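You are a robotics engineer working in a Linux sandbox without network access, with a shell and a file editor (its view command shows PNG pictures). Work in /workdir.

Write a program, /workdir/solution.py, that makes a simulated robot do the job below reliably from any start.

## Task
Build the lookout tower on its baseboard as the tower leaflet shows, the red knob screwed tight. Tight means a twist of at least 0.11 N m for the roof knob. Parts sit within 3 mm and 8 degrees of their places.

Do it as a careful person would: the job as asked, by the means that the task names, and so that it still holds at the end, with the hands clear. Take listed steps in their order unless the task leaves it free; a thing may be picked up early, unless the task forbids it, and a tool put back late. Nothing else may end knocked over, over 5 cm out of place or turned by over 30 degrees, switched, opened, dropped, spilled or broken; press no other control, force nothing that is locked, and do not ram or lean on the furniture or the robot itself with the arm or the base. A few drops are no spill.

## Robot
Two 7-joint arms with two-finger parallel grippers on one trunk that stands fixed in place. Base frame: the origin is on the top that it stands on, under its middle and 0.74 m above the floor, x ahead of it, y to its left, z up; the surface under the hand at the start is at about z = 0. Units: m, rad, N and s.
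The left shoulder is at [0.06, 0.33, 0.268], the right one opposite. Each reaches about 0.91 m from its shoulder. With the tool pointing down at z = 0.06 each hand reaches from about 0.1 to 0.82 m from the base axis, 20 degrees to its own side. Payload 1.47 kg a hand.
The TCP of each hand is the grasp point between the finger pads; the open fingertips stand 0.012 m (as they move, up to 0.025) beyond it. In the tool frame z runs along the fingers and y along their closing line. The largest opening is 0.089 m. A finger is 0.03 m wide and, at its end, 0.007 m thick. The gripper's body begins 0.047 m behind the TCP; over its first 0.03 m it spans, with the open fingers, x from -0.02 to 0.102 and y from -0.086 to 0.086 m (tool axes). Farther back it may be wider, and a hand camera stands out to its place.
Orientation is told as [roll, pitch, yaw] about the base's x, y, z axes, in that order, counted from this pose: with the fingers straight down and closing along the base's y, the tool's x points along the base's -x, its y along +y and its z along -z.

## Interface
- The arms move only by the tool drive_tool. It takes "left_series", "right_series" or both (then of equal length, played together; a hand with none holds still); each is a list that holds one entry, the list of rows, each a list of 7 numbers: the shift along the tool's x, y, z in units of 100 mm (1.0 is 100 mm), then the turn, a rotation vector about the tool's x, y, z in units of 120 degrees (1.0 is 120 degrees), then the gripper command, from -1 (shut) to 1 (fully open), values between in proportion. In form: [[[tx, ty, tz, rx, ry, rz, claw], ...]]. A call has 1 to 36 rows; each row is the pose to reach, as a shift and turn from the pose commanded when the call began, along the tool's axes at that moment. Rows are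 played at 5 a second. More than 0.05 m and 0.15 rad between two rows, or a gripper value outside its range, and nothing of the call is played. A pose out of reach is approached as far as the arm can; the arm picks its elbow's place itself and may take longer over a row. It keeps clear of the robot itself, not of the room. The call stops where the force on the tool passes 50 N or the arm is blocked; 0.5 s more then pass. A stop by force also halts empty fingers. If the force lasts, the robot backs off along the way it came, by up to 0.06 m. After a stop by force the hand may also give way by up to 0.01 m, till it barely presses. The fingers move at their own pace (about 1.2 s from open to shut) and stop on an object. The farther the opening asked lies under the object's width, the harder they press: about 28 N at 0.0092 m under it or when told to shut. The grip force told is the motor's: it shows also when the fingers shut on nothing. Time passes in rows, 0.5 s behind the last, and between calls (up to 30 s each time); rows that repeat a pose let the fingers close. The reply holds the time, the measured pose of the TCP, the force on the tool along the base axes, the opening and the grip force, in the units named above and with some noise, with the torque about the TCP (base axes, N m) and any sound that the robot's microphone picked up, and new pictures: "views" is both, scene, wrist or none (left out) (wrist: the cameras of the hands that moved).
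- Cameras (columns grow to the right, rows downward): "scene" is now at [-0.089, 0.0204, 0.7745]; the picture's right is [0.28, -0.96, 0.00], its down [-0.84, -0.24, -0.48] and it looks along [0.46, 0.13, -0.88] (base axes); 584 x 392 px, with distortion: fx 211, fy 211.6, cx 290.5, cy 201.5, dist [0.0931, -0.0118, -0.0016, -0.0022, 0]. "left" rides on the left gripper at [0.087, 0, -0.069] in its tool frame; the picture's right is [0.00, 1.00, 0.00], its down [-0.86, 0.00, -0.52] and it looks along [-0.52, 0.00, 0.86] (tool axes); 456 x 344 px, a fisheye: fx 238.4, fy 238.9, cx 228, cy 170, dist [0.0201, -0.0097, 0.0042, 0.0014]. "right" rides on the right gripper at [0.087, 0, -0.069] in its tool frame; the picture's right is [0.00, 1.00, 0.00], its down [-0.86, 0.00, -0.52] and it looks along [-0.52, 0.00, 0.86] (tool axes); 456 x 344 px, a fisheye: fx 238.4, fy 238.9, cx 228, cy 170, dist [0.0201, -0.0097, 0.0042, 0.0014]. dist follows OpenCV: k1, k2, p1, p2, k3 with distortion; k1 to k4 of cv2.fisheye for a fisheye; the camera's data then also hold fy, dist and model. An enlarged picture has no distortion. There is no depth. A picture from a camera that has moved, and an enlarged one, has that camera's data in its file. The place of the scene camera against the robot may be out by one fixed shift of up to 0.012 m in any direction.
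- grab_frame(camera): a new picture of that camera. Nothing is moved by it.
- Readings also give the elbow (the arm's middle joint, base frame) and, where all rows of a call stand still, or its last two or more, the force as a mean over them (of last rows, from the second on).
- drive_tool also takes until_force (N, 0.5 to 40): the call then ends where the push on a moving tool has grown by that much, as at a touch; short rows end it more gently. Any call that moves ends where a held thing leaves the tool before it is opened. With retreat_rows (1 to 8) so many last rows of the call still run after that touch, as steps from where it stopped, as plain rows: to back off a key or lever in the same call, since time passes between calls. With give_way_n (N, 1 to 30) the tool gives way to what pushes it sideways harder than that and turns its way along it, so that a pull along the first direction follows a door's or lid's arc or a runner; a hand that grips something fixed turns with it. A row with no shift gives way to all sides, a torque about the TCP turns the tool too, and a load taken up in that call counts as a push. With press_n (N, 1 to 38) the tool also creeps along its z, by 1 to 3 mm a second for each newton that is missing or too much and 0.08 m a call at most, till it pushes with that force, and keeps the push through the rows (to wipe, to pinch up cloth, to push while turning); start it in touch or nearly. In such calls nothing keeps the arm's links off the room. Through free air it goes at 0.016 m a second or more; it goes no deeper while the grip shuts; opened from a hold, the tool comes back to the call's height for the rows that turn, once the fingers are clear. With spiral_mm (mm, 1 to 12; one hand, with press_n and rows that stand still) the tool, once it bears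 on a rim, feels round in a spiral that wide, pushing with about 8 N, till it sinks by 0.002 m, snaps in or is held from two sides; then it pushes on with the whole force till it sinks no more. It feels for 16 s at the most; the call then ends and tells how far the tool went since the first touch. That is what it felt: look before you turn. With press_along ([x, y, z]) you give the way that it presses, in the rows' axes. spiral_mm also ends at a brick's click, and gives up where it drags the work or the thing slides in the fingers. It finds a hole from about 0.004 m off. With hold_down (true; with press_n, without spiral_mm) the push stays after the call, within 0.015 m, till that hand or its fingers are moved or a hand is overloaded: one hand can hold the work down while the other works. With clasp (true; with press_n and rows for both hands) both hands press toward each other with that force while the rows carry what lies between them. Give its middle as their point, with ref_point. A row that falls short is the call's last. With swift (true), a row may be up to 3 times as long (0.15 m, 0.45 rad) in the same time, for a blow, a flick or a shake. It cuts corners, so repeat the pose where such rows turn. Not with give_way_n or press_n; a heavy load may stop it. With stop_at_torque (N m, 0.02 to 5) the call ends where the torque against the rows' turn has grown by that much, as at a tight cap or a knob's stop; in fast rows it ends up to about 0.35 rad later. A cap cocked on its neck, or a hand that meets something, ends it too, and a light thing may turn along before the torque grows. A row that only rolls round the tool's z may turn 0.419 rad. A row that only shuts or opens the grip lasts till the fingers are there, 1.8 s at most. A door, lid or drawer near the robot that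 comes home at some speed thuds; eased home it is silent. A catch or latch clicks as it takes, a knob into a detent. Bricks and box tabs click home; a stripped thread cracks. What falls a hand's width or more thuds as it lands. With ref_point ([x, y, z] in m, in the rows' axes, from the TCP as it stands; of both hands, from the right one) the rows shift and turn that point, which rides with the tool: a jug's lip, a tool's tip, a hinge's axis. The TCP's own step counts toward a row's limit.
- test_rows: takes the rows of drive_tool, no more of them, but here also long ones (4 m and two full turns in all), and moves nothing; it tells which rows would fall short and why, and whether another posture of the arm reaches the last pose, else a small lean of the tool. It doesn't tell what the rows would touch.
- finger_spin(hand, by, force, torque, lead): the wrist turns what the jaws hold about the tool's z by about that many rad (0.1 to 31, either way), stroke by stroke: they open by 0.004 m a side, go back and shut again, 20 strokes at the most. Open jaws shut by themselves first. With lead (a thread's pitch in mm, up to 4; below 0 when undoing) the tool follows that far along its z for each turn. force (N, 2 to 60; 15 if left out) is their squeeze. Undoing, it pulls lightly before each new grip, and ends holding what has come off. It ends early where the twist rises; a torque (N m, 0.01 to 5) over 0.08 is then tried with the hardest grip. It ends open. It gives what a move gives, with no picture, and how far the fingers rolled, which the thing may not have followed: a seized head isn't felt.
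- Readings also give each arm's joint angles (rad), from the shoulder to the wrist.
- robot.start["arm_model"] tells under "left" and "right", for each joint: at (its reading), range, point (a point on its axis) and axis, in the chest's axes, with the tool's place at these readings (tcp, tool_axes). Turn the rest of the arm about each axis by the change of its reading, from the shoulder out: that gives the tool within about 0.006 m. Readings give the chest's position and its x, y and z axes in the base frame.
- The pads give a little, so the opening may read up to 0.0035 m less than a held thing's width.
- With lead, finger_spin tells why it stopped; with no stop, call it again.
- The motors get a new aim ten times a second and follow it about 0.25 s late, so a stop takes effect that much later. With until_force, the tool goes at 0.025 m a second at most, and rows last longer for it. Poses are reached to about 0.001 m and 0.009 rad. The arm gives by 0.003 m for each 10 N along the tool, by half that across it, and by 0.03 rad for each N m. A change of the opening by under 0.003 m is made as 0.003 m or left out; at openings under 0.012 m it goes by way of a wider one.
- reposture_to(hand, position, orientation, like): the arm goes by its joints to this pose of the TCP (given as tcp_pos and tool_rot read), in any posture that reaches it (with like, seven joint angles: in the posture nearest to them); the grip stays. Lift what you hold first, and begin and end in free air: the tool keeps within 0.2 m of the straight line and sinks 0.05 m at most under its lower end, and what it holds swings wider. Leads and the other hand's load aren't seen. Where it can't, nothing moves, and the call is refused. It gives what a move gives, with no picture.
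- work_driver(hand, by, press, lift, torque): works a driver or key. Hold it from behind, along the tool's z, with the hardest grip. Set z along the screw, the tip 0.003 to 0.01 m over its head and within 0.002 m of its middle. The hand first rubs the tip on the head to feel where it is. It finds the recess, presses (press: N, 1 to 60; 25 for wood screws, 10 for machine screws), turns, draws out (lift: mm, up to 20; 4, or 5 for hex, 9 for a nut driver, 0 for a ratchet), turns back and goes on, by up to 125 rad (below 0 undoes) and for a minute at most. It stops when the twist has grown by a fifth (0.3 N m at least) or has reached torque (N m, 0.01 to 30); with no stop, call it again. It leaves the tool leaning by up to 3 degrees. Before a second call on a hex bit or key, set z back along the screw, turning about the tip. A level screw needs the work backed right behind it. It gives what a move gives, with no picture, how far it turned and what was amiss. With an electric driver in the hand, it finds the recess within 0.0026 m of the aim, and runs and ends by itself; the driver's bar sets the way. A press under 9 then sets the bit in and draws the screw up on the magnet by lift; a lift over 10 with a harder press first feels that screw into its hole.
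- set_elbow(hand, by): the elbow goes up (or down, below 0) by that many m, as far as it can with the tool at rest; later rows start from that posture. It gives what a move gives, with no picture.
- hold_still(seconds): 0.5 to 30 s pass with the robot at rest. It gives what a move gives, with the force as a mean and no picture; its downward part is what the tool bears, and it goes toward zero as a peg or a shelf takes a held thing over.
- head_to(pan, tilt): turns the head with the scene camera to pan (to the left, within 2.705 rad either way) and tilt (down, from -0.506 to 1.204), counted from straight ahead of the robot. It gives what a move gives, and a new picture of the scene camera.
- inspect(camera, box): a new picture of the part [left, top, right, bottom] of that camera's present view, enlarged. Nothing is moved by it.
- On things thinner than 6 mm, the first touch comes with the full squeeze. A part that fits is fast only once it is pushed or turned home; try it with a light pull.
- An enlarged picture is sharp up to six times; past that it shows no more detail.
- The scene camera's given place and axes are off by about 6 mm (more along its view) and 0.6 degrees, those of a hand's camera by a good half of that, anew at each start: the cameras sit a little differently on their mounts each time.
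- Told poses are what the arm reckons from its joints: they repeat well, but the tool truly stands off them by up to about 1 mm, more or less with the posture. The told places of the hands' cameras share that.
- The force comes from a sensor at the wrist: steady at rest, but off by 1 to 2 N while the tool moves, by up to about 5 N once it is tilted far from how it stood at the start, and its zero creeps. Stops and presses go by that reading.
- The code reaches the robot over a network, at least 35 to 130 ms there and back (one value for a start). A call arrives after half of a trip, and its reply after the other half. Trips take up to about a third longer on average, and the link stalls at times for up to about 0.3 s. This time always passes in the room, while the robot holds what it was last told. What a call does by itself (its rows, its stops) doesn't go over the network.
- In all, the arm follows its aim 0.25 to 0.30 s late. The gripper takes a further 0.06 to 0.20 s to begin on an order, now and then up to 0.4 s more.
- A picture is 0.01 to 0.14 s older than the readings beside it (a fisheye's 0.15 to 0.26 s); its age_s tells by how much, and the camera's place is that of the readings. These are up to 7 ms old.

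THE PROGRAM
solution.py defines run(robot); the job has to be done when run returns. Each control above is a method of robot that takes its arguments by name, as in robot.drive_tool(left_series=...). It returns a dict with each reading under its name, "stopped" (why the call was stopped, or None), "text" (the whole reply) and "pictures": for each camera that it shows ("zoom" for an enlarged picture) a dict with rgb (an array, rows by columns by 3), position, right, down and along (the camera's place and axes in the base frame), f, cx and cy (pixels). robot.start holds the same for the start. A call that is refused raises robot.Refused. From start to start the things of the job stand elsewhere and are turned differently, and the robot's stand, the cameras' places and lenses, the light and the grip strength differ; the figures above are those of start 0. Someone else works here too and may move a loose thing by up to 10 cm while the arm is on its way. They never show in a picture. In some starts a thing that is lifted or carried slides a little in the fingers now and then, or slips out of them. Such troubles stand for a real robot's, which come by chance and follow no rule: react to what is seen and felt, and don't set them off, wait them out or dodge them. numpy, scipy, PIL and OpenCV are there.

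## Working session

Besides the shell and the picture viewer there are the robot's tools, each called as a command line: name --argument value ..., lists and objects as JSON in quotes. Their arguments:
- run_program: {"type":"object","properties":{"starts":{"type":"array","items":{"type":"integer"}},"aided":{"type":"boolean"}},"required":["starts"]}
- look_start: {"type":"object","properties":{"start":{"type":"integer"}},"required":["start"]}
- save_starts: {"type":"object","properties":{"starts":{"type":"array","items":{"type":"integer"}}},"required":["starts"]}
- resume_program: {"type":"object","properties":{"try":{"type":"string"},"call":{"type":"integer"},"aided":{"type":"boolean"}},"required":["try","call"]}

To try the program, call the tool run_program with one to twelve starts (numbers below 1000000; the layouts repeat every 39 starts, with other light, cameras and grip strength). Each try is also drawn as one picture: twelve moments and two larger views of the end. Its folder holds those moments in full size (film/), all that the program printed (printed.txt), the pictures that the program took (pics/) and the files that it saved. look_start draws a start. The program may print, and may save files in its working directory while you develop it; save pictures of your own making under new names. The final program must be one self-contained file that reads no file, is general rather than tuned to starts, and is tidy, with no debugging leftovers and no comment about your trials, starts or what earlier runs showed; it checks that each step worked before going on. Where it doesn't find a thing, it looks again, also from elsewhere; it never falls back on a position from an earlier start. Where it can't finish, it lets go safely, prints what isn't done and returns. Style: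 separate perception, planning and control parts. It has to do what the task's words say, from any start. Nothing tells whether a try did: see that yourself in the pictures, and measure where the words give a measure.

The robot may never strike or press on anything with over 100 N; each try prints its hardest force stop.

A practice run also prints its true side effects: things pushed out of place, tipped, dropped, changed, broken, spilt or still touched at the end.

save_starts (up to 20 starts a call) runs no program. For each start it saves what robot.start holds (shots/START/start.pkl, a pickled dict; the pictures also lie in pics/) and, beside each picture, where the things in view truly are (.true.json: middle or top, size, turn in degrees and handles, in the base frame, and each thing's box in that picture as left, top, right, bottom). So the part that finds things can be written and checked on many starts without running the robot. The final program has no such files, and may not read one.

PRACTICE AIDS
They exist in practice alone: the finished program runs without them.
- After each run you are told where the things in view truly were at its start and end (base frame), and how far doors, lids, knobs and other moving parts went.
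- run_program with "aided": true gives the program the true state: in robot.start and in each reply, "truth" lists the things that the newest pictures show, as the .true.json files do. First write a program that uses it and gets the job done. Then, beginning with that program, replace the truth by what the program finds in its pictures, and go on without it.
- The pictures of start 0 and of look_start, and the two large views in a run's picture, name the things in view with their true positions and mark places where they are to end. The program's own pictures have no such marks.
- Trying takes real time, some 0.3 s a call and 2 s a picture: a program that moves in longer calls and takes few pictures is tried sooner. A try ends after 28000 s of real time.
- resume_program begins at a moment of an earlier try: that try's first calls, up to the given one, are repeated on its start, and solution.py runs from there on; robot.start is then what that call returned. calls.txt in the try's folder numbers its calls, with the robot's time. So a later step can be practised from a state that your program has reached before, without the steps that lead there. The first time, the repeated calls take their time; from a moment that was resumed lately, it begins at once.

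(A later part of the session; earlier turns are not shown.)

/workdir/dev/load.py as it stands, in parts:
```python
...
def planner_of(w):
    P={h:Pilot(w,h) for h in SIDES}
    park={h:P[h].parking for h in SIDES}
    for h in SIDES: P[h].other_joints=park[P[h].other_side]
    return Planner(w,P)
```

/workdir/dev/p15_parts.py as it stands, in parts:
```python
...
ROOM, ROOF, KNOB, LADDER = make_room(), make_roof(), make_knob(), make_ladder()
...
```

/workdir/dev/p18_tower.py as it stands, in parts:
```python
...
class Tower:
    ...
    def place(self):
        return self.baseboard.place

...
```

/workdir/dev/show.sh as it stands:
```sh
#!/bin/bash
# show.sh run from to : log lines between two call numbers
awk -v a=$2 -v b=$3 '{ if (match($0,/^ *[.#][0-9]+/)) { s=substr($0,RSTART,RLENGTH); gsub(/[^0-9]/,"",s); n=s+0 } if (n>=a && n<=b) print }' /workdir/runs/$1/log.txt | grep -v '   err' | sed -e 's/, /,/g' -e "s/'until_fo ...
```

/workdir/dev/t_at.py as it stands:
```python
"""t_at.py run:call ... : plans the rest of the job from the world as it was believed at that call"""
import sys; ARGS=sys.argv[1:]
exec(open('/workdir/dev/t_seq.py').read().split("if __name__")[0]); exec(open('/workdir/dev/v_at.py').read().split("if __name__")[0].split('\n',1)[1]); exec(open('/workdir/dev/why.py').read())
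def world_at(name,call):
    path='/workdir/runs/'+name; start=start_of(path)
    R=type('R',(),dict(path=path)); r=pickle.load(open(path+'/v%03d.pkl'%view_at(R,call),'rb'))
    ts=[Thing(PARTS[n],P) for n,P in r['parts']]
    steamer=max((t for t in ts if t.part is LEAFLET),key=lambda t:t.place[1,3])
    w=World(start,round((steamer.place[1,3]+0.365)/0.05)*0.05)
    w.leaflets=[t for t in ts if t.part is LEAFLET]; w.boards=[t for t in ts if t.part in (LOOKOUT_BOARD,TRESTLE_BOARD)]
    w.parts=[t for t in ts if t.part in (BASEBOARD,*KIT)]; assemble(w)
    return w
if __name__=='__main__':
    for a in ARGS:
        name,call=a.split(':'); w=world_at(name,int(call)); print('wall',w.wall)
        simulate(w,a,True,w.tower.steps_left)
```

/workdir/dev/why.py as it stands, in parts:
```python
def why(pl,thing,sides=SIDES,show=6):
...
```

run_program --starts '[64,65,66,67,68,69,71,72,73,74,75,76]'

```text
start 64: the program ran to its end; ended at 1222 s after 536 calls; force stops 0; side effects: none; picture: runs/031_start64/film.png
truly, at the start (base frame, m): tower baseboard middle [0.255, 0.227, 0.018], turned 4.0 degrees; tower leg middle [0.175, 0.585, 0.067], turned -76.0 degrees; tower leg middle [0.19, 0.524, 0.067], turned -76.0 degrees; tower leg middle [0.204, 0.464, 0.067], turned -76.0 degrees; tower leg middle [0.219, 0.404, 0.067], turned -76.0 degrees; brace frame middle [0.321, 0.576, 0.022], turned -76.0 degrees; tower platform middle [0.275, -0.031, 0.061], turned -91.0 degrees; lookout room middle [0.232, -0.243, 0.031], turned 13.0 degrees; tower roof middle [0.393, -0.12, 0.027], turned -108.0 degrees; toy ladder middle [0.363, 0.311, 0.007], turned -165.0 degrees; roof knob middle [0.418, -0.292, 0.015], turned -29.0 degrees; tower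 leaflet middle [0.6, -0.076, 0.133], turned -90.0 degrees; trestle board middle [0.285, 0.515, 0.009], turned -76.0 degrees; lookout board middle [0.304, -0.15, 0.005], turned -108.0 degrees
truly, at the end (base frame, m): tower baseboard middle [0.255, 0.227, 0.018], turned 4.0 degrees; tower leg middle [0.221, 0.203, 0.079], turned -131.0 degrees; tower leg middle [0.293, 0.209, 0.079], turned -122.0 degrees; tower leg middle [0.287, 0.28, 0.079], turned -151.0 degrees; tower leg middle [0.215, 0.274, 0.079], turned -62.0 degrees; brace frame middle [0.254, 0.242, 0.074], turned -86.0 degrees; tower platform middle [0.254, 0.242, 0.178], turned 4.0 degrees; lookout room middle [0.254, 0.242, 0.16], turned -86.0 degrees; tower roof middle [0.254, 0.241, 0.2], turned 94.0 degrees; toy ladder middle [0.259, 0.174, 0.089], turned 4.0 degrees; roof knob middle [0.254, 0.242, 0.234], turned -43.0 degrees; long rough log middle [0.218, -0.57, 0.137], turned -91.0 degrees; long notched log middle [0.372, -0.549, 0.145], turned -91.0 degrees; short rough log middle [0.172, -0.55, 0.137], turned -92.0 degrees; longest rough log middle [0.305, -0.6, 0.137], turned -89.0 degrees; long notched log middle [0.407, -0.55, 0.145], turned -91.0 degrees
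truly, parts that move: mitre lock knob turns from 0 (shut) to 120 (open) degrees: -0 at the start, -0 to -0 on the way, -0 at the end; mitre gauge head turns from 0 (shut) to 60 (open) degrees: -0 at the start, -0 to -0 on the way, -0 at the end
roof: the roof is not where it was
The tower is built.
calls 536 pics 123 cpu 102

start 65: the program ran to its end; ended at 1093 s after 493 calls; force stops 0; side effects: none; picture: runs/031_start65/film.png
truly, at the start (base frame, m): tower baseboard middle [0.346, 0.07, 0.018], turned 7.0 degrees; tower leg middle [0.191, 0.559, 0.067], turned -93.0 degrees; tower leg middle [0.187, 0.498, 0.067], turned -93.0 degrees; tower leg middle [0.184, 0.436, 0.067], turned -93.0 degrees; tower leg middle [0.18, 0.374, 0.067], turned -93.0 degrees; brace frame middle [0.328, 0.508, 0.022], turned -93.0 degrees; tower platform middle [0.39, -0.161, 0.061], turned -8.0 degrees; lookout room middle [0.357, -0.317, 0.031], turned 54.0 degrees; tower roof middle [0.2, -0.345, 0.027], turned -102.0 degrees; toy ladder middle [0.41, 0.383, 0.077], turned 12.0 degrees; roof knob middle [0.448, -0.339, 0.021], turned 60.0 degrees; steamer leaflet middle [0.604, 0.335, 0.133], turned -90.0 degrees; tower leaflet middle [0.601, -0.206, 0.133], turned -89.0 degrees; lookout board middle [0.341, -0.249, 0.005], turned -89.0 degrees; trestle board middle [0.275, 0.461, 0.009], turned -93.0 degrees
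truly, at the end (base frame, m): tower baseboard middle [0.346, 0.07, 0.018], turned 7.0 degrees; tower leg middle [0.313, 0.045, 0.079], turned 76.0 degrees; tower leg middle [0.385, 0.054, 0.079], turned -133.0 degrees; tower leg middle [0.375, 0.125, 0.079], turned -28.0 degrees; tower leg middle [0.304, 0.116, 0.079], turned 159.0 degrees; brace frame middle [0.344, 0.085, 0.074], turned 7.0 degrees; tower platform middle [0.344, 0.085, 0.178], turned -173.0 degrees; lookout room middle [0.344, 0.085, 0.16], turned 7.0 degrees; tower roof middle [0.345, 0.084, 0.2], turned 97.0 degrees; toy ladder middle [0.352, 0.018, 0.089], turned -173.0 degrees; roof knob middle [0.344, 0.085, 0.234], turned 7.0 degrees; long rough log middle [0.218, -0.62, 0.137], turned -91.0 degrees; long notched log middle [0.372, -0.599, 0.145], turned -91.0 degrees; short rough log middle [0.172, -0.6, 0.137], turned -92.0 degrees; longest rough log middle [0.305, -0.65, 0.137], turned -89.0 degrees; long notched log middle [0.407, -0.6, 0.145], turned -91.0 degrees
truly, parts that move: mitre lock knob turns from 0 (shut) to 120 (open) degrees: -0 at the start, -0 to -0 on the way, -0 at the end; mitre gauge head turns from 0 (shut) to 60 (open) degrees: -0 at the start, -0 to -0 on the way, -0 at the end
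platform: the platform is not where it was
The tower is built.
calls 493 pics 112 cpu 76

start 66: the program ran to its end; ended at 1006 s after 466 calls; force stops 0; side effects: none; picture: runs/031_start66/film.png
truly, at the start (base frame, m): tower baseboard middle [0.252, 0.079, 0.018], turned 95.0 degrees; tower leg middle [0.212, 0.439, 0.067], turned -98.0 degrees; tower leg middle [0.203, 0.378, 0.067], turned -98.0 degrees; tower leg middle [0.195, 0.317, 0.067], turned -98.0 degrees; tower leg middle [0.186, 0.255, 0.067], turned -98.0 degrees; brace frame middle [0.344, 0.378, 0.022], turned -98.0 degrees; tower platform middle [0.25, -0.185, 0.061], turned 80.0 degrees; lookout room middle [0.356, -0.343, 0.031], turned -34.0 degrees; tower roof middle [0.238, -0.387, 0.027], turned 48.0 degrees; toy ladder middle [0.313, 0.461, 0.077], turned -21.0 degrees; roof knob middle [0.444, -0.131, 0.012], turned 37.0 degrees; tower leaflet middle [0.581, -0.196, 0.133], turned -86.0 degrees; lookout board middle [0.301, -0.272, 0.005], turned -95.0 degrees; steamer leaflet middle [0.604, 0.285, 0.133], turned -90.0 degrees; trestle board middle [0.288, 0.335, 0.009], turned -98.0 degrees
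truly, at the end (base frame, m): tower baseboard middle [0.252, 0.079, 0.018], turned 95.0 degrees; tower leg middle [0.276, 0.045, 0.079], turned 139.0 degrees; tower leg middle [0.27, 0.116, 0.079], turned -91.0 degrees; tower leg middle [0.205, 0.038, 0.079], turned -106.0 degrees; tower leg middle [0.198, 0.11, 0.079], turned -60.0 degrees; brace frame middle [0.237, 0.077, 0.074], turned -175.0 degrees; tower platform middle [0.237, 0.078, 0.178], turned 5.0 degrees; lookout room middle [0.237, 0.077, 0.16], turned -85.0 degrees; tower roof middle [0.237, 0.077, 0.2], turned 95.0 degrees; toy ladder middle [0.305, 0.084, 0.089], turned -85.0 degrees; roof knob middle [0.237, 0.078, 0.234], turned -122.0 degrees; long notched log middle [0.372, -0.649, 0.145], turned -91.0 degrees; short rough log middle [0.172, -0.65, 0.137], turned -92.0 degrees; long rough log middle [0.218, -0.67, 0.137], turned -91.0 degrees; shortest rough log middle [0.125, -0.64, 0.137], turned -90.0 degrees; long notched log middle [0.407, -0.65, 0.145], turned -91.0 degrees
lookout room: something has been moved
The tower is built.
calls 466 pics 106 cpu 68

start 67: the program ran to its end; ended at 1040 s after 465 calls; force stops 0; side effects: none; picture: runs/031_start67/film.png
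truly, at the start (base frame, m): tower baseboard middle [0.29, 0.122, 0.018], turned 143.0 degrees; tower leg middle [0.205, 0.503, 0.067], turned -91.0 degrees; tower leg middle [0.204, 0.441, 0.067], turned -91.0 degrees; tower leg middle [0.204, 0.379, 0.067], turned -91.0 degrees; tower leg middle [0.203, 0.317, 0.067], turned -91.0 degrees; brace frame middle [0.345, 0.458, 0.022], turned -91.0 degrees; tower platform middle [0.182, -0.096, 0.061], turned -127.0 degrees; lookout room middle [0.219, -0.242, 0.031], turned -86.0 degrees; tower roof middle [0.427, -0.185, 0.027], turned -32.0 degrees; toy ladder middle [0.367, 0.368, 0.077], turned -33.0 degrees; roof knob middle [0.347, -0.244, 0.021], turned -72.0 degrees; tower leaflet middle [0.604, -0.125, 0.133], turned -90.0 degrees; trestle board middle [0.294, 0.409, 0.009], turned -91.0 degrees; lookout board middle [0.33, -0.172, 0.005], turned -81.0 degrees
truly, at the end (base frame, m): tower baseboard middle [0.29, 0.122, 0.018], turned 143.0 degrees; tower leg middle [0.331, 0.117, 0.079], turned 175.0 degrees; tower leg middle [0.274, 0.16, 0.079], turned -170.0 degrees; tower leg middle [0.231, 0.102, 0.079], turned -149.0 degrees; tower leg middle [0.289, 0.059, 0.079], turned 148.0 degrees; brace frame middle [0.281, 0.11, 0.074], turned 143.0 degrees; tower platform middle [0.281, 0.11, 0.178], turned 143.0 degrees; lookout room middle [0.282, 0.11, 0.16], turned 143.0 degrees; tower roof middle [0.282, 0.11, 0.2], turned 53.0 degrees; toy ladder middle [0.322, 0.164, 0.089], turned -37.0 degrees; roof knob middle [0.281, 0.11, 0.234], turned 144.0 degrees; long rough log middle [0.218, -0.62, 0.137], turned -91.0 degrees; long notched log middle [0.372, -0.599, 0.145], turned -91.0 degrees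; short rough log middle [0.172, -0.6, 0.137], turned -92.0 degrees; longest rough log middle [0.305, -0.65, 0.137], turned -89.0 degrees; shortest rough log middle [0.125, -0.59, 0.137], turned -90.0 degrees
truly, parts that move: mitre lock knob turns from 0 (shut) to 120 (open) degrees: -0 at the start, -0 to -0 on the way, -0 at the end
The tower is built.
calls 465 pics 105 cpu 77

start 68: the program ran to its end; ended at 1032 s after 478 calls; force stops 0; side effects: none; picture: runs/031_start68/film.png
truly, at the start (base frame, m): tower baseboard middle [0.324, 0.143, 0.018], turned -116.0 degrees; tower leg middle [0.236, 0.539, 0.067], turned -92.0 degrees; tower leg middle [0.233, 0.477, 0.067], turned -92.0 degrees; tower leg middle [0.231, 0.415, 0.067], turned -92.0 degrees; tower leg middle [0.228, 0.353, 0.067], turned -92.0 degrees; brace frame middle [0.374, 0.49, 0.022], turned -92.0 degrees; tower platform middle [0.321, -0.091, 0.061], turned 160.0 degrees; lookout room middle [0.173, -0.123, 0.03], turned -122.0 degrees; tower roof middle [0.331, -0.255, 0.027], turned 168.0 degrees; toy ladder middle [0.403, 0.358, 0.077], turned 147.0 degrees; roof knob middle [0.507, -0.304, 0.012], turned 178.0 degrees; tower leaflet middle [0.598, -0.064, 0.133], turned -90.0 degrees; steamer leaflet middle [0.604, 0.385, 0.133], turned -90.0 degrees; lookout board middle [0.315, -0.181, 0.005], turned -95.0 degrees; trestle board middle [0.322, 0.443, 0.009], turned -92.0 degrees
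truly, at the end (base frame, m): tower baseboard middle [0.324, 0.143, 0.018], turned -116.0 degrees; tower leg middle [0.321, 0.184, 0.079], turned -111.0 degrees; tower leg middle [0.289, 0.12, 0.079], turned 89.0 degrees; tower leg middle [0.354, 0.088, 0.079], turned 152.0 degrees; tower leg middle [0.385, 0.153, 0.079], turned 161.0 degrees; brace frame middle [0.337, 0.136, 0.074], turned -117.0 degrees; tower platform middle [0.337, 0.136, 0.178], turned -117.0 degrees; lookout room middle [0.337, 0.136, 0.16], turned 153.0 degrees; tower roof middle [0.337, 0.136, 0.2], turned -27.0 degrees; toy ladder middle [0.276, 0.167, 0.089], turned -116.0 degrees; roof knob middle [0.337, 0.136, 0.234], turned 65.0 degrees; long rough log middle [0.218, -0.57, 0.137], turned -91.0 degrees; long notched log middle [0.372, -0.549, 0.145], turned -91.0 degrees; short rough log middle [0.172, -0.55, 0.137], turned -92.0 degrees; longest rough log middle [0.305, -0.6, 0.137], turned -89.0 degrees; long notched log middle [0.407, -0.55, 0.145], turned -91.0 degrees
truly, parts that move: mitre lock knob turns from 0 (shut) to 120 (open) degrees: -0 at the start, -0 to -0 on the way, -0 at the end; mitre gauge head turns from 0 (shut) to 60 (open) degrees: -0 at the start, -0 to -0 on the way, -0 at the end
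The tower is built.
calls 478 pics 110 cpu 87

start 69: the program ran to its end; ended at 1083 s after 464 calls; force stops 0; side effects: none; picture: runs/031_start69/film.png
truly, at the start (base frame, m): tower baseboard middle [0.283, -0.067, 0.018], turned 159.0 degrees; tower leg middle [0.184, 0.341, 0.067], turned -94.0 degrees; tower leg middle [0.18, 0.279, 0.067], turned -94.0 degrees; tower leg middle [0.176, 0.217, 0.067], turned -94.0 degrees; brace frame middle [0.325, 0.35, 0.022], turned -94.0 degrees; tower platform middle [0.218, -0.307, 0.061], turned 25.0 degrees; lookout room middle [0.436, -0.443, 0.031], turned -148.0 degrees; tower roof middle [0.445, -0.288, 0.027], turned -91.0 degrees; toy ladder middle [0.221, 0.186, 0.077], turned -54.0 degrees; roof knob middle [0.219, -0.478, 0.021], turned 76.0 degrees; steamer leaflet middle [0.604, 0.185, 0.133], turned -90.0 degrees; lookout board middle [0.316, -0.366, 0.005], turned -93.0 degrees; tower leaflet middle [0.604, -0.275, 0.133], turned -90.0 degrees; long notched log middle [0.372, -0.749, 0.145], turned -91.0 degrees; long notched log middle [0.407, -0.75, 0.145], turned -91.0 degrees; long notched log middle [0.442, -0.75, 0.145], turned -90.0 degrees
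truly, at the end (base frame, m): tower baseboard middle [0.283, -0.068, 0.018], turned 159.0 degrees; tower leg middle [0.324, -0.061, 0.079], turned -135.0 degrees; tower leg middle [0.257, -0.035, 0.079], turned -136.0 degrees; tower leg middle [0.232, -0.103, 0.079], turned -129.0 degrees; tower leg middle [0.299, -0.128, 0.079], turned -159.0 degrees; brace frame middle [0.278, -0.082, 0.074], turned 159.0 degrees; tower platform middle [0.278, -0.082, 0.178], turned 69.0 degrees; lookout room middle [0.279, -0.081, 0.16], turned -21.0 degrees; tower roof middle [0.278, -0.081, 0.2], turned -21.0 degrees; toy ladder middle [0.302, -0.018, 0.089], turned -21.0 degrees; roof knob middle [0.278, -0.082, 0.234], turned -57.0 degrees; long notched log middle [0.372, -0.749, 0.145], turned -91.0 degrees; short rough log middle [0.172, -0.75, 0.137], turned -92.0 degrees; long rough log middle [0.218, -0.77, 0.137], turned -91.0 degrees; shortest rough log middle [0.125, -0.74, 0.137], turned -90.0 degrees; mitre lock knob middle [0.017, -0.72, 0.187], turned to -0.0 degrees (shut 0.0, open 120.0)
truly, parts that move: mitre lock knob turns from 0 (shut) to 120 (open) degrees: -0 at the start, -0 to -0 on the way, -0 at the end
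The tower is built.
calls 464 pics 104 cpu 82

start 71: the program ran to its end; ended at 1664 s after 809 calls; force stops 0; side effects: none; picture: runs/031_start71/film.png
truly, at the start (base frame, m): tower baseboard middle [0.313, 0.054, 0.018], turned -164.0 degrees; tower leg middle [0.178, 0.489, 0.067], turned -84.0 degrees; tower leg middle [0.185, 0.427, 0.067], turned -84.0 degrees; tower leg middle [0.191, 0.366, 0.067], turned -84.0 degrees; tower leg middle [0.197, 0.304, 0.067], turned -84.0 degrees; brace frame middle [0.322, 0.46, 0.022], turned -84.0 degrees; tower platform middle [0.264, -0.16, 0.061], turned 68.0 degrees; lookout room middle [0.312, -0.368, 0.031], turned -115.0 degrees; tower roof middle [0.196, -0.355, 0.026], turned -163.0 degrees; toy ladder middle [0.394, 0.338, 0.077], turned 42.0 degrees; roof knob middle [0.154, -0.295, 0.012], turned 118.0 degrees; tower leaflet middle [0.604, -0.175, 0.133], turned -90.0 degrees; steamer leaflet middle [0.604, 0.285, 0.133], turned -90.0 degrees; lookout board middle [0.344, -0.29, 0.005], turned -91.0 degrees; trestle board middle [0.277, 0.405, 0.009], turned -84.0 degrees
truly, at the end (base frame, m): tower baseboard middle [0.313, 0.054, 0.018], turned -164.0 degrees; tower leg middle [0.341, 0.084, 0.079], turned -105.0 degrees; tower leg middle [0.272, 0.064, 0.079], turned 158.0 degrees; tower leg middle [0.293, -0.005, 0.079], turned 125.0 degrees; tower leg middle [0.362, 0.015, 0.079], turned -66.0 degrees; brace frame middle [0.317, 0.04, 0.074], turned 106.0 degrees; tower platform middle [0.317, 0.04, 0.178], turned 106.0 degrees; lookout room middle [0.317, 0.04, 0.16], turned 15.0 degrees; tower roof middle [0.317, 0.04, 0.2], turned 15.0 degrees; toy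 ladder middle [0.298, 0.106, 0.089], turned 16.0 degrees; roof knob middle [0.317, 0.04, 0.234], turned 60.0 degrees; long notched log middle [0.372, -0.649, 0.145], turned -91.0 degrees; short rough log middle [0.172, -0.65, 0.137], turned -92.0 degrees; long rough log middle [0.218, -0.67, 0.137], turned -91.0 degrees; shortest rough log middle [0.125, -0.64, 0.137], turned -90.0 degrees; long notched log middle [0.407, -0.65, 0.145], turned -91.0 degrees
truly, parts that move: mitre lock knob turns from 0 (shut) to 120 (open) degrees: -0 at the start, -0 to -0 on the way, -0 at the end; mitre gauge head turns from 0 (shut) to 60 (open) degrees: -0 at the start, -0 to -0 on the way, -0 at the end
brace frame: the brace frame slipped out of the fingers
brace frame: the leg slipped out of the fingers
leg 3: something has been moved
leg 3: the brace frame is not where it was
lookout room: the lookout room slipped out of the fingers
lookout room: the lookout room is not where it was
The tower is built.
calls 809 pics 201 cpu 236

start 72: the program ran to its end; ended at 1679 s after 720 calls; force stops 0; side effects: none; picture: runs/031_start72/film.png
truly, at the start (base frame, m): tower baseboard middle [0.284, 0.167, 0.018], turned 49.0 degrees; tower leg middle [0.248, 0.566, 0.067], turned -92.0 degrees; tower leg middle [0.246, 0.504, 0.067], turned -92.0 degrees; tower leg middle [0.243, 0.442, 0.067], turned -92.0 degrees; tower leg middle [0.241, 0.38, 0.067], turned -92.0 degrees; brace frame middle [0.386, 0.517, 0.022], turned -92.0 degrees; tower platform middle [0.182, -0.126, 0.061], turned -37.0 degrees; lookout room middle [0.214, -0.269, 0.031], turned -100.0 degrees; tower roof middle [0.386, -0.147, 0.027], turned -102.0 degrees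; toy ladder middle [0.11, 0.552, 0.007], turned 66.0 degrees; roof knob middle [0.395, -0.075, 0.021], turned -89.0 degrees; tower leaflet middle [0.58, -0.071, 0.133], turned -93.0 degrees; steamer leaflet middle [0.604, 0.385, 0.133], turned -90.0 degrees; trestle board middle [0.335, 0.469, 0.009], turned -92.0 degrees; lookout board middle [0.298, -0.174, 0.005], turned -91.0 degrees
truly, at the end (base frame, m): tower baseboard middle [0.284, 0.168, 0.018], turned 49.0 degrees; tower leg middle [0.276, 0.127, 0.079], turned 7.0 degrees; tower leg middle [0.323, 0.181, 0.079], turned -119.0 degrees; tower leg middle [0.269, 0.228, 0.079], turned -149.0 degrees; tower leg middle [0.222, 0.174, 0.079], turned -162.0 degrees; brace frame middle [0.273, 0.177, 0.074], turned -132.0 degrees; tower platform middle [0.273, 0.177, 0.178], turned -132.0 degrees; lookout room middle [0.273, 0.177, 0.16], turned 138.0 degrees; tower roof middle [0.273, 0.177, 0.2], turned -42.0 degrees; toy ladder middle [0.324, 0.133, 0.089], turned 48.0 degrees; roof knob middle [0.273, 0.177, 0.234], turned 91.0 degrees; long rough log middle [0.218, -0.57, 0.137], turned -91.0 degrees; long notched log middle [0.372, -0.549, 0.145], turned -91.0 degrees; short rough log middle [0.172, -0.55, 0.137], turned -92.0 degrees; longest rough log middle [0.305, -0.6, 0.137], turned -89.0 degrees; long notched log middle [0.407, -0.55, 0.145], turned -91.0 degrees
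truly, parts that move: mitre lock knob turns from 0 (shut) to 120 (open) degrees: -0 at the start, -0 to -0 on the way, -0 at the end; mitre gauge head turns from 0 (shut) to 60 (open) degrees: -0 at the start, -0 to -0 on the way, -0 at the end
platform: the platform slipped out of the fingers
knob: the knob is not where it was
ladder: the ladder slipped out of the fingers
ladder: the ladder slipped out of the fingers
ladder: the ladder slipped out of the fingers
The tower is built.
calls 720 pics 171 cpu 455

start 73: the program ran to its end; ended at 1094 s after 492 calls; force stops 0; side effects: none; picture: runs/031_start73/film.png
truly, at the start (base frame, m): tower baseboard middle [0.25, 0.209, 0.018], turned 179.0 degrees; tower leg middle [0.18, 0.602, 0.067], turned -88.0 degrees; tower leg middle [0.182, 0.54, 0.067], turned -88.0 degrees; tower leg middle [0.184, 0.478, 0.067], turned -88.0 degrees; tower leg middle [0.186, 0.416, 0.067], turned -88.0 degrees; brace frame middle [0.321, 0.564, 0.022], turned -88.0 degrees; tower platform middle [0.186, -0.161, 0.061], turned -28.0 degrees; lookout room middle [0.366, -0.245, 0.031], turned -151.0 degrees; tower roof middle [0.393, -0.096, 0.027], turned 76.0 degrees; toy ladder middle [0.269, 0.472, 0.077], turned 81.0 degrees; roof knob middle [0.348, -0.362, 0.017], turned -124.0 degrees; tower leaflet middle [0.582, -0.101, 0.133], turned -92.0 degrees; trestle board middle [0.273, 0.512, 0.009], turned -88.0 degrees; lookout board middle [0.316, -0.205, 0.005], turned -88.0 degrees; steamer leaflet middle [0.604, 0.385, 0.133], turned -90.0 degrees
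truly, at the end (base frame, m): tower baseboard middle [0.25, 0.209, 0.018], turned 179.0 degrees; tower leg middle [0.215, 0.23, 0.079], turned -132.0 degrees; tower leg middle [0.287, 0.229, 0.079], turned -158.0 degrees; tower leg middle [0.213, 0.158, 0.079], turned 175.0 degrees; tower leg middle [0.285, 0.157, 0.079], turned -113.0 degrees; brace frame middle [0.25, 0.194, 0.074], turned -92.0 degrees; tower platform middle [0.25, 0.194, 0.178], turned -91.0 degrees; lookout room middle [0.251, 0.193, 0.16], turned -92.0 degrees; tower roof middle [0.251, 0.194, 0.2], turned 178.0 degrees; toy ladder middle [0.252, 0.262, 0.089], turned 179.0 degrees; roof knob middle [0.25, 0.194, 0.234], turned 102.0 degrees; long rough log middle [0.218, -0.57, 0.137], turned -91.0 degrees; long notched log middle [0.372, -0.549, 0.145], turned -90.0 degrees; short rough log middle [0.172, -0.55, 0.137], turned -91.0 degrees; longest rough log middle [0.305, -0.6, 0.137], turned -89.0 degrees; long notched log middle [0.407, -0.55, 0.145], turned -91.0 degrees
truly, parts that move: mitre lock knob turns from 0 (shut) to 120 (open) degrees: -0 at the start, -0 to -0 on the way, -0 at the end; mitre gauge head turns from 0 (shut) to 60 (open) degrees: -0 at the start, -0 to -0 on the way, -0 at the end
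knob: the knob is not where it was
The tower is built.
calls 492 pics 113 cpu 282

start 74: the program ran to its end; ended at 1059 s after 506 calls; force stops 0; side effects: none; picture: runs/031_start74/film.png
truly, at the start (base frame, m): tower baseboard middle [0.281, 0.077, 0.018], turned -69.0 degrees; tower leg middle [0.227, 0.477, 0.067], turned -83.0 degrees; tower leg middle [0.235, 0.416, 0.067], turned -83.0 degrees; tower leg middle [0.243, 0.354, 0.067], turned -83.0 degrees; tower leg middle [0.251, 0.293, 0.067], turned -83.0 degrees; brace frame middle [0.371, 0.452, 0.022], turned -83.0 degrees; tower platform middle [0.182, -0.164, 0.061], turned -14.0 degrees; lookout room middle [0.289, -0.309, 0.031], turned -52.0 degrees; tower roof middle [0.185, -0.381, 0.026], turned 4.0 degrees; toy ladder middle [0.441, 0.289, 0.077], turned 14.0 degrees; roof knob middle [0.412, -0.251, 0.021], turned -13.0 degrees; steamer leaflet middle [0.604, 0.285, 0.133], turned -90.0 degrees; tower leaflet middle [0.59, -0.166, 0.133], turned -89.0 degrees; lookout board middle [0.309, -0.25, 0.005], turned -78.0 degrees; trestle board middle [0.328, 0.396, 0.009], turned -83.0 degrees
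truly, at the end (base frame, m): tower baseboard middle [0.282, 0.077, 0.018], turned -69.0 degrees; tower leg middle [0.249, 0.103, 0.079], turned 162.0 degrees; tower leg middle [0.342, 0.061, 0.079], turned -111.0 degrees; tower leg middle [0.316, 0.128, 0.079], turned -62.0 degrees; tower leg middle [0.275, 0.036, 0.079], turned -64.0 degrees; brace frame middle [0.296, 0.082, 0.074], turned 20.0 degrees; tower platform middle [0.296, 0.082, 0.178], turned -70.0 degrees; lookout room middle [0.296, 0.082, 0.16], turned -70.0 degrees; tower roof middle [0.295, 0.082, 0.2], turned 110.0 degrees; toy ladder middle [0.232, 0.058, 0.089], turned -69.0 degrees; roof knob middle [0.296, 0.082, 0.234], turned 150.0 degrees; long notched log middle [0.372, -0.649, 0.145], turned -91.0 degrees; short rough log middle [0.172, -0.65, 0.137], turned -92.0 degrees; long rough log middle [0.218, -0.67, 0.137], turned -91.0 degrees; shortest rough log middle [0.125, -0.64, 0.137], turned -90.0 degrees; long notched log middle [0.407, -0.65, 0.145], turned -91.0 degrees
truly, parts that move: mitre lock knob turns from 0 (shut) to 120 (open) degrees: -0 at the start, -0 to -0 on the way, -0 at the end; mitre gauge head turns from 0 (shut) to 60 (open) degrees: -0 at the start, -0 to -0 on the way, -0 at the end
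roof: something has been moved
The tower is built.
calls 506 pics 117 cpu 83

start 75: the program ran to its end; ended at 962 s after 439 calls; force stops 0; side effects: none; picture: runs/031_start75/film.png
truly, at the start (base frame, m): tower baseboard middle [0.306, 0.104, 0.018], turned 131.0 degrees; tower leg middle [0.237, 0.483, 0.067], turned -90.0 degrees; tower leg middle [0.237, 0.421, 0.067], turned -90.0 degrees; tower leg middle [0.237, 0.359, 0.067], turned -90.0 degrees; tower leg middle [0.237, 0.297, 0.067], turned -90.0 degrees; brace frame middle [0.377, 0.441, 0.022], turned -90.0 degrees; tower platform middle [0.178, -0.173, 0.061], turned -130.0 degrees; lookout room middle [0.233, -0.328, 0.031], turned -67.0 degrees; tower roof middle [0.393, -0.127, 0.027], turned 86.0 degrees; toy ladder middle [0.464, 0.353, 0.077], turned -96.0 degrees; roof knob middle [0.435, -0.206, 0.021], turned 122.0 degrees; tower leaflet middle [0.604, -0.175, 0.133], turned -90.0 degrees; lookout board middle [0.316, -0.22, 0.005], turned -79.0 degrees; steamer leaflet middle [0.604, 0.285, 0.133], turned -90.0 degrees; trestle board middle [0.327, 0.39, 0.009], turned -90.0 degrees
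truly, at the end (base frame, m): tower baseboard middle [0.306, 0.104, 0.018], turned 131.0 degrees; tower leg middle [0.345, 0.091, 0.079], turned 179.0 degrees; tower leg middle [0.298, 0.145, 0.079], turned -178.0 degrees; tower leg middle [0.244, 0.098, 0.079], turned 127.0 degrees; tower leg middle [0.291, 0.044, 0.079], turned 141.0 degrees; brace frame middle [0.294, 0.095, 0.074], turned 130.0 degrees; tower platform middle [0.294, 0.095, 0.178], turned -50.0 degrees; lookout room middle [0.294, 0.095, 0.16], turned -50.0 degrees; tower roof middle [0.295, 0.095, 0.2], turned 130.0 degrees; toy ladder middle [0.346, 0.139, 0.089], turned 130.0 degrees; roof knob middle [0.294, 0.095, 0.234], turned 102.0 degrees; long notched log middle [0.372, -0.649, 0.145], turned -91.0 degrees; short rough log middle [0.172, -0.65, 0.137], turned -92.0 degrees; long rough log middle [0.218, -0.67, 0.137], turned -91.0 degrees; shortest rough log middle [0.125, -0.64, 0.137], turned -90.0 degrees; long notched log middle [0.407, -0.65, 0.145], turned -91.0 degrees
truly, parts that move: mitre gauge head turns from 0 (shut) to 60 (open) degrees: -0 at the start, -0 to -0 on the way, -0 at the end
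The tower is built.
calls 439 pics 99 cpu 67

start 76: the program ran to its end; ended at 1221 s after 571 calls; force stops 0; side effects: none; picture: runs/031_start76/film.png
truly, at the start (base frame, m): tower baseboard middle [0.275, 0.07, 0.018], turned 164.0 degrees; tower leg middle [0.207, 0.444, 0.067], turned -93.0 degrees; tower leg middle [0.203, 0.382, 0.067], turned -93.0 degrees; tower leg middle [0.2, 0.32, 0.067], turned -93.0 degrees; tower leg middle [0.196, 0.258, 0.067], turned -93.0 degrees; brace frame middle [0.344, 0.394, 0.022], turned -93.0 degrees; tower platform middle [0.205, -0.203, 0.061], turned 12.0 degrees; lookout room middle [0.307, -0.399, 0.031], turned 122.0 degrees; tower roof middle [0.403, -0.156, 0.027], turned 14.0 degrees; toy ladder middle [0.238, 0.572, 0.007], turned 160.0 degrees; roof knob middle [0.439, -0.32, 0.021], turned -122.0 degrees; steamer leaflet middle [0.604, 0.285, 0.133], turned -90.0 degrees; tower leaflet middle [0.598, -0.19, 0.133], turned -89.0 degrees; trestle board middle [0.291, 0.346, 0.009], turned -93.0 degrees; lookout board middle [0.332, -0.276, 0.005], turned -90.0 degrees
truly, at the end (base frame, m): tower baseboard middle [0.275, 0.07, 0.018], turned 164.0 degrees; tower leg middle [0.315, 0.08, 0.079], turned -152.0 degrees; tower leg middle [0.246, 0.1, 0.079], turned 151.0 degrees; tower leg middle [0.295, 0.011, 0.079], turned 157.0 degrees; tower leg middle [0.226, 0.031, 0.079], turned -13.0 degrees; brace frame middle [0.27, 0.056, 0.074], turned 163.0 degrees; tower platform middle [0.27, 0.056, 0.178], turned -17.0 degrees; lookout room middle [0.27, 0.056, 0.16], turned -107.0 degrees; tower roof middle [0.27, 0.056, 0.2], turned 163.0 degrees; toy ladder middle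 [0.29, 0.12, 0.089], turned -16.0 degrees; roof knob middle [0.27, 0.056, 0.234], turned 149.0 degrees; long notched log middle [0.372, -0.649, 0.145], turned -91.0 degrees; short rough log middle [0.172, -0.65, 0.137], turned -92.0 degrees; long rough log middle [0.218, -0.67, 0.137], turned -91.0 degrees; shortest rough log middle [0.125, -0.64, 0.137], turned -90.0 degrees; long notched log middle [0.407, -0.65, 0.145], turned -91.0 degrees
truly, parts that move: mitre lock knob turns from 0 (shut) to 120 (open) degrees: -0 at the start, -0 to -0 on the way, -0 at the end
roof: something has been moved
ladder: no way to take the ladder
The tower is built.
calls 571 pics 131 cpu 127
```

```bash
cd /workdir; for s in 71 72 76; do echo == $s; grep -E '^#[0-9]+ (transfer|TROUBLE|hunt)' runs/031_start$s/log.txt | tail -n +5 | sed 's/transfer //' | cut -c1-140; done; for d in runs/031*; do grep twist $d/log.txt | grep '^#' | awk '{printf "%s ",$3}'; grep -c "'torque': 0.16" $d/log.txt; done; grep -h ' leaflet ' runs/031*/log.txt | awk '{printf "%s:%s ",$1,$3}'
```

```text
== 71
#198 brace frame brace frame at [0.324 0.459 0.021] tilt 1 left 1deg/52/0.1>0deg/52/0.0
#216 TROUBLE brace frame the brace frame slipped out of the fingers
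#263 leg 3 leg at [ 0.293 -0.009  0.08 ] tilt 4 right 64deg/42/1.2>30deg/42/0.1 REST[ 0.37 -0.2 ]
#278 TROUBLE brace frame the leg slipped out of the fingers
#305 leg 3 brace frame at [0.329 0.038 0.067] tilt 60 right 30deg/38/1.2>40deg/38/1.2 REST[ 0.16 -0.03]
#322 TROUBLE leg 3 something has been moved
#365 TROUBLE leg 3 the brace frame is not where it was
#383 leg 3 leg at [0.362 0.016 0.079] tilt 0 right 0deg/42/0.0>0deg/42/0.0
#414 leg 4 leg at [ 0.333 -0.195  0.019] tilt 93 right 18deg/21/1.7>75deg/42/1.0 REST[ 0.4  -0.24]
#439 leg 4 leg at [ 0.4   -0.245  0.066] tilt 0 right 0deg/42/0.0>0deg/42/0.0
#469 brace frame brace frame at [ 0.421 -0.088  0.005] tilt 0 right 0deg/42/0.1>0deg/52/0.0
#499 platform platform at [ 0.264 -0.16   0.061] tilt 0 right 0deg/40/0.4>0deg/40/0.0
#529 lookout room lookout room at [ 0.312 -0.367  0.031] tilt 0 right 0deg/84/0.8>0deg/84/0.3
#544 TROUBLE lookout room the lookout room slipped out of the fingers
#582 TROUBLE lookout room the lookout room is not where it was
#592 hunt ['lookout room']
#604 lookout room lookout room at [ 0.387 -0.234  0.031] tilt 0 right 0deg/84/0.1>0deg/84/0.8
#635 roof roof at [ 0.196 -0.355  0.027] tilt 9 right 36deg/56/0.7>45deg/56/0.1 REST[ 0.3  -0.34]
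#659 roof roof at [ 0.3   -0.345  0.027] tilt 0 right 15deg/56/0.2>15deg/56/0.2
#689 knob knob at [ 0.154 -0.295  0.013] tilt 82 right 42deg/54/1.0>40deg/54/0.2 REST[ 0.36 -0.24]
#714 knob knob at [ 0.36  -0.245  0.026] tilt 0 right 0deg/54/0.2>0deg/54/0.0
#766 ladder ladder at [0.394 0.339 0.077] tilt 0 left 15deg/68/0.0>15deg/68/0.1
== 72
#203 brace frame brace frame at [0.387 0.516 0.022] tilt 0 left 0deg/52/0.0>0deg/52/0.1
#233 platform platform at [ 0.184 -0.127  0.061] tilt 0 right 15deg/40/0.1>15deg/40/0.1
#245 TROUBLE platform the platform slipped out of the fingers
#265 platform platform at [ 0.184 -0.126  0.061] tilt 0 left 15deg/40/0.5>15deg/40/0.1
#297 lookout room lookout room at [ 0.215 -0.269  0.031] tilt 0 right 30deg/84/0.9>30deg/84/0.1
#330 roof roof at [ 0.388 -0.147  0.027] tilt 0 right 0deg/56/0.0>0deg/56/0.0
#360 knob knob at [ 0.396 -0.075  0.022] tilt 82 right 32deg/54/0.1>50deg/54/0.4 REST[ 0.36 -0.1 ]
#366 TROUBLE knob the knob is not where it was
#385 knob knob at [ 0.392 -0.076  0.022] tilt 80 left 40deg/54/1.0>40deg/54/0.1 REST[ 0.36 -0.1 ]
#412 knob knob at [ 0.36  -0.103  0.026] tilt 0 right 0deg/54/0.1>0deg/54/0.0
#470 ladder ladder at [0.111 0.551 0.008] tilt 92 left 32deg/68/0.6>60deg/68/0.2 REST[0.14 0.56]
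#498 ladder ladder at [0.14  0.557 0.068] tilt 0 left 30deg/68/0.1>30deg/68/0.1
#513 TROUBLE ladder the ladder slipped out of the fingers
#550 ladder ladder at [0.182 0.539 0.013] tilt 96 left 36deg/68/1.2>60deg/68/0.3 REST[0.3  0.44]
#562 TROUBLE ladder the ladder slipped out of the fingers
#603 ladder ladder at [0.181 0.538 0.013] tilt 97 left 37deg/68/1.7>60deg/68/0.4 REST[0.42 0.28]
#617 TROUBLE ladder the ladder slipped out of the fingers
#654 ladder ladder at [0.257 0.485 0.019] tilt 92 left 32deg/68/0.5>60deg/68/0.6 REST[0.3  0.44]
#679 ladder ladder at [0.3   0.437 0.077] tilt 0 left 15deg/68/0.0>15deg/68/1.3
== 76
#202 brace frame brace frame at [0.345 0.394 0.021] tilt 1 left 1deg/52/0.1>0deg/52/0.0
#232 platform platform at [ 0.205 -0.203  0.061] tilt 0 right 15deg/40/0.6>15deg/40/0.1
#264 lookout room lookout room at [ 0.307 -0.4    0.031] tilt 0 right 0deg/84/0.7>0deg/84/0.3
#301 roof roof at [ 0.403 -0.156  0.027] tilt 0 right 0deg/56/0.0>0deg/56/0.0
#306 TROUBLE roof something has been moved
#334 roof roof at [ 0.403 -0.156  0.027] tilt 0 left 0deg/56/0.0>0deg/56/0.0
#366 knob knob at [ 0.437 -0.319  0.022] tilt 82 right 22deg/54/0.1>60deg/54/0.7 REST[ 0.38 -0.32]
#392 knob knob at [ 0.38  -0.323  0.026] tilt 0 right 0deg/54/0.1>0deg/54/0.0
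#445 TROUBLE ladder no way to take the ladder
#466 ladder ladder at [0.238 0.572 0.009] tilt 92 left 2deg/78/2.6>2deg/78/0.5 REST[ 0.33 -0.26]
#500 ladder ladder at [ 0.359 -0.203  0.018] tilt 92 right 47deg/68/0.2>45deg/68/0.2 REST[ 0.36 -0.2 ]
#527 ladder ladder at [ 0.36  -0.203  0.077] tilt 0 right 15deg/68/0.0>15deg/68/0.1
0.04 0.05 0.07 0.11 0.15 0.17 0
0.08 0.08 0.09 0.13 0.15 0.16 0
0.06 0.06 0.08 0.12 0.13 0.15 0.18 0
0.06 0.06 0.08 0.14 0.17 0
0.05 0.06 0.08 0.13 0.16 0
0.09 0.09 0.11 0.12 0.13 0.17 0
0.06 0.08 0.08 0.14 0.18 0
0.06 0.06 0.08 0.12 0.14 0.14 0.19 0
0.06 0.06 0.09 0.14 0.18 0
0.07 0.07 0.08 0.15 0.18 0
0.06 0.07 0.08 0.1 0.11 0.15 0.21 0
0.06 0.06 0.09 0.14 0.19 0
#57:0.79 #57:0.79 #56:0.79 #56:0.82 #56:0.84 #56:0.83 #56:0.7 #56:0.73 #68:0.59 #68:0.57 #56:0.73 #56:0.73 #56:0.83 #56:0.81 #56:0.76 #56:0.74 #58:0.71 #58:0.76 #57:0.69 #57:0.78 #56:0.83 #56:0.79 #56:0.77 #56:0.72 #56:0.86 #56:0.85 
```

```bash
cd /workdir; for r in "507 513" "558 562" "611 617"; do dev/show.sh 031_start72 $r 250 | grep -v around; echo; done; dev/show.sh 031_start76 432 466 150 | grep '^#'
```

```text
#507 follow ladder [0.22,0.16,-0.01] 0.78
    .508 t=1112.1 drive l n=10 {uf: 4.5} p=[0.1364,0.5613,0.1409] r=[-0.002,-0.525,-0.515] F=[-0.9,0.8,0.1] T=[-0.11,-0.13,0.03] w=0.068 
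    .509 t=1114.2 drive l n=1  p=[0.1364,0.5613,0.1409] r=[-0.002,-0.525,-0.515] F=[-1.1,0.8,0.2] T=[-0.12,-0.14,0.03] w=0.0399 
#509 width 0.0399 0.04
    .510 t=1122.8 drive l n=17 {uf: 15} p=[0.1364,0.5612,0.3411] r=[-0.002,-0.525,-0.515] F=[-1.2,0.9,-0.3] T=[-0.13,-0.17,0.03] w=0.0399 
#512 load 0.84 [5.02,0.54,8.56] [0.02,-0.88,0.04]
    .513 t=1127.0 repos l n=0  p=[0.2979,0.4771,0.3532] r=[0.0,-0.454,-1.81] F=[2.7,-2.0,-0.8] T=[0.15,0.3,-0.12] w=0.0073 heard: thud / stopped (left hand): the held thing left the tool; the commanded pose is now the measured one
#513 TROUBLE ladder the ladder slipped out of the fingers

#559 follow ladder [-1.11,-0.26,-0.01] 0.76
    .560 t=1271.2 drive l n=10 {uf: 4.5} p=[0.139,0.5427,0.0311] r=[0.005,0.639,3.045] F=[-1.7,1.4,0.1] T=[-0.17,-0.21,-0.04] w=0.0677 
    .561 t=1273.0 drive l n=1  p=[0.139,0.543,0.0323] r=[0.005,0.639,3.045] F=[-1.7,0.4,4.6] T=[-0.31,-0.1,-0.02] w=0.0399 
#561 width 0.0399 0.04
    .562 t=1274.4 drive l n=11 {uf: 15} p=[0.1395,0.542,0.0568] r=[0.002,0.637,3.044] F=[-1.7,1.8,0.3] T=[-0.23,-0.21,-0.1] w=0.0026 stopped in row 4 (left hand): the held thing left the tool; the commanded pose is now the measured one
#562 TROUBLE ladder the ladder slipped out of the fingers

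#611 follow ladder [-1.16,0.43,0.02] 0.74
    .612 t=1424.5 drive l n=11 {uf: 4.5} p=[0.136,0.543,0.0309] r=[0.002,-0.641,-0.094] F=[-1.7,1.4,0.2] T=[-0.17,-0.21,-0.06] w=0.068 
    .613 t=1426.6 drive l n=1  p=[0.1359,0.5432,0.031] r=[0.004,-0.641,-0.094] F=[-1.8,1.4,0.9] T=[-0.17,-0.25,-0.07] w=0.0399 
#613 width 0.0399 0.04
    .614 t=1432.4 drive l n=11 {uf: 15} p=[0.1362,0.5429,0.1611] r=[0.003,-0.638,-0.096] F=[-1.8,1.4,-0.2] T=[-0.18,-0.24,-0.06] w=0.0399 
#616 load 0.87 [-4.08,0.53,1.76] [0.09,0.43,0.08]
    .617 t=1436.4 repos l n=0  p=[0.259,0.5177,0.2189] r=[0.0,-0.116,-1.648] F=[0.5,1.0,1.6] T=[-0.11,0.03,0.04] w=0.0059 heard: thud / stopped (left hand): the held thing left the tool; the commanded pose is now the measured one
#617 TROUBLE ladder the ladder slipped out of the fingers

#433 twist 0.06 [0.2,0.3,7.4]
#435 twist 0.09 [0.3,-0.1,7.5]
#437 twist 0.14 [-0.2,-0.4,7.6]
#439 twist 0.19 [-0.1,-0.4,7.4]
#445 tower [-0.02,-0.58,0.] -0.07187 0.79
#445 seat knob [-0.68,0.05,-1.44] 0.5 0.93
#445 TROUBLE ladder no way to take the ladder
#456 review [0.24,0.57,0.02] []
#466 transfer ladder ladder at [0.238 0.572 0.009] tilt 92 left 2deg/78/2.6>2deg/78/0.5 REST[ 0.33 -0.26]
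```

```bash
cd /workdir; cat dev/why.py; cat dev/v_at.py; timeout 500 python3 dev/t_at.py 031_start76:445 031_start76:467 2>&1 | tail -20 | cut -c1-250
```

```text
def why(pl,thing,sides=SIDES,show=6):
  for side in sides:
    S=Site(pl.pilots[side],thing,thing.place); c=collections.Counter(); best=[]
    for g in thing.part.grasps:
        tools=S.places@g.tool; cases=np.flatnonzero(tools[:,2,2]<0.1)
        if not len(cases): c['up']+=1; continue
        fl,ar=S._room(tools[cases],g.width,False); ok=(fl>0.8*MM)&(ar>2*MM)
        k=np.argmax(np.minimum(fl-0.8*MM,ar-2*MM)); best.append((round(min(fl[k]-0.8*MM,ar[k]-2*MM)/MM,1),round(fl[k]/MM,1),round(ar[k]/MM,1),round(g.width/MM),tools[cases[k],:3,2].round(2).tolist(),tools[cases[k],:3,1].round(2).tolist()))
        if not ok.any(): c['floor' if (fl<0.8*MM).all() else 'around']+=1; continue
        j,cost=S.pilot.postures(tools[cases[ok]])
        if not np.isfinite(cost).any():
            jj,re=S.pilot.arm.solve(tools[cases[ok]]); c['posture' if re.any() else 'reach']+=1
            continue
        h=S.hold(g)
        if h: c['ok' if S.pilot.route(S.pilot.parking,h.high,h.opening) else 'route']+=1
        else:
            t=tools[cases[ok]][np.argmin(cost)]; room=max(S._opening(np.array([shifted(t,s) for s in way]),g) for way in S.ways)
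            c['opening' if room[0]<2.2*MM else 'way']+=1
    print(side,dict(c)); 
  for b in sorted(best,reverse=True)[:show]: print('  ',b)
exec(open('/workdir/dev/load.py').read())
import re
def view_at(R,call):
    """index of the view taken by call number `call`"""
    lines=open(R.path+'/calls.txt').read().split('\n')
    k=-1
    for l in lines:
        m=re.match(r'\s*(\d+)',l)
        if m and 'inspect' in l:
            k+=1
            if int(m.group(1))>=call: return k
def pic(R,k,raw=False):
    r,v=replay(R,k)
    items=[] if raw else [(t.part.shape,t.place) for t in R.world.parts]
    if r['load'] and not raw: items.append((PARTS[r['load'][0]].shape,r['tool']@r['load'][1]))
    return draw(v,items,label=f'{os.path.basename(R.path)} v{k}')
if __name__=='__main__':
    ims=[]
    for a in sys.argv[1:]:
        name,*calls=a.split(':'); R=Run('/workdir/runs/'+name)
        for c in calls: ims.append(pic(R,view_at(R,int(c.rstrip('r'))),c.endswith('r')))
    sheet(ims,min(3,len(ims)))
wall 0.65
031_start76:445 1s ladder NOPLAN 1s
wall 0.65
031_start76:467 51s ladde l 2°/78/2.6>2°/78/0.5 REST[ 0.3  -0.23]t92 43s | ladde r 32°/68/0.1>60°/68/0.7 REST[ 0.36 -0.2 ]t0 6s | ladde r 15°/68/0.0>15°/68/0.1
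```

```bash
cd /workdir; cat > /tmp/w.py <<'E'
import sys
exec(open('/workdir/dev/t_at.py').read().split("if __name__=='__main__':\n    for a in ARGS")[0])
np.set_printoptions(precision=3,suppress=True)
for c in (445,467):
    w=world_at('031_start76',c); pl=planner_of(w); t=[t for t in w.loose if t.part is LADDER][0]
    print(t.place[:3], [b.place[:2,3] for b in w.boards]); why(pl,t,('left',),4)
E
python3 /tmp/w.py; python3 dev/v_at.py 031_start76:450r:456; ls -d runs/*_start37; grep -h -E '^#[0-9]+ (transfer|TROUBLE) ladder' runs/*_start37/log.txt | cut -c1-140
```

```text
[[-0.938  0.026  0.345  0.214]
 [ 0.346  0.042  0.937  0.509]
 [ 0.01   0.999 -0.048  0.011]] [array([0.292, 0.346]), array([ 0.332, -0.276])]
left {'floor': 134, 'around': 22, 'reach': 5, 'way': 2}
   (np.float64(6.1), np.float64(6.9), np.float64(60.0), 50, [-0.03, -0.04, -1.0], [-0.94, 0.35, 0.01])
   (np.float64(6.1), np.float64(6.9), np.float64(18.2), 50, [-0.03, -0.04, -1.0], [0.94, -0.35, -0.01])
   (np.float64(3.8), np.float64(4.6), np.float64(44.3), 50, [0.06, 0.2, -0.98], [0.94, -0.35, -0.01])
   (np.float64(3.7), np.float64(4.5), np.float64(11.6), 40, [-0.03, -0.04, -1.0], [-0.94, 0.35, 0.01])
[[-0.936  0.004  0.353  0.215]
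 [ 0.353  0.031  0.935  0.509]
 [-0.007  0.999 -0.031  0.011]] [array([0.292, 0.346]), array([ 0.332, -0.276])]
left {'floor': 132, 'around': 24, 'reach': 4, 'way': 1, 'ok': 2}
   (np.float64(6.0), np.float64(6.8), np.float64(60.0), 50, [-0.0, -0.03, -1.0], [-0.94, 0.35, -0.01])
   (np.float64(6.0), np.float64(6.8), np.float64(19.3), 50, [-0.0, -0.03, -1.0], [0.94, -0.35, 0.01])
   (np.float64(4.4), np.float64(5.2), np.float64(13.2), 40, [-0.0, -0.03, -1.0], [-0.94, 0.35, -0.01])
   (np.float64(3.1), np.float64(3.9), np.float64(45.7), 50, [0.09, 0.21, -0.97], [0.94, -0.35, 0.01])
runs/019_start37
#399 transfer ladder ladder at [0.237 0.571 0.008] tilt 93 left 3deg/78/2.7>2deg/78/0.0 REST[ 0.43 -0.2 ]
#435 transfer ladder ladder at [ 0.36  -0.205  0.017] tilt 92 right 32deg/68/1.8>60deg/68/0.4 REST[ 0.36 -0.2 ]
#454 TROUBLE ladder the ladder slipped out of the fingers
#481 transfer ladder ladder at [ 0.419 -0.254  0.017] tilt 92 right 2deg/68/0.4>90deg/68/0.9 REST[ 0.38 -0.24]
#506 transfer ladder ladder at [ 0.38  -0.244  0.077] tilt 0 right 15deg/68/0.0>15deg/68/0.1
```

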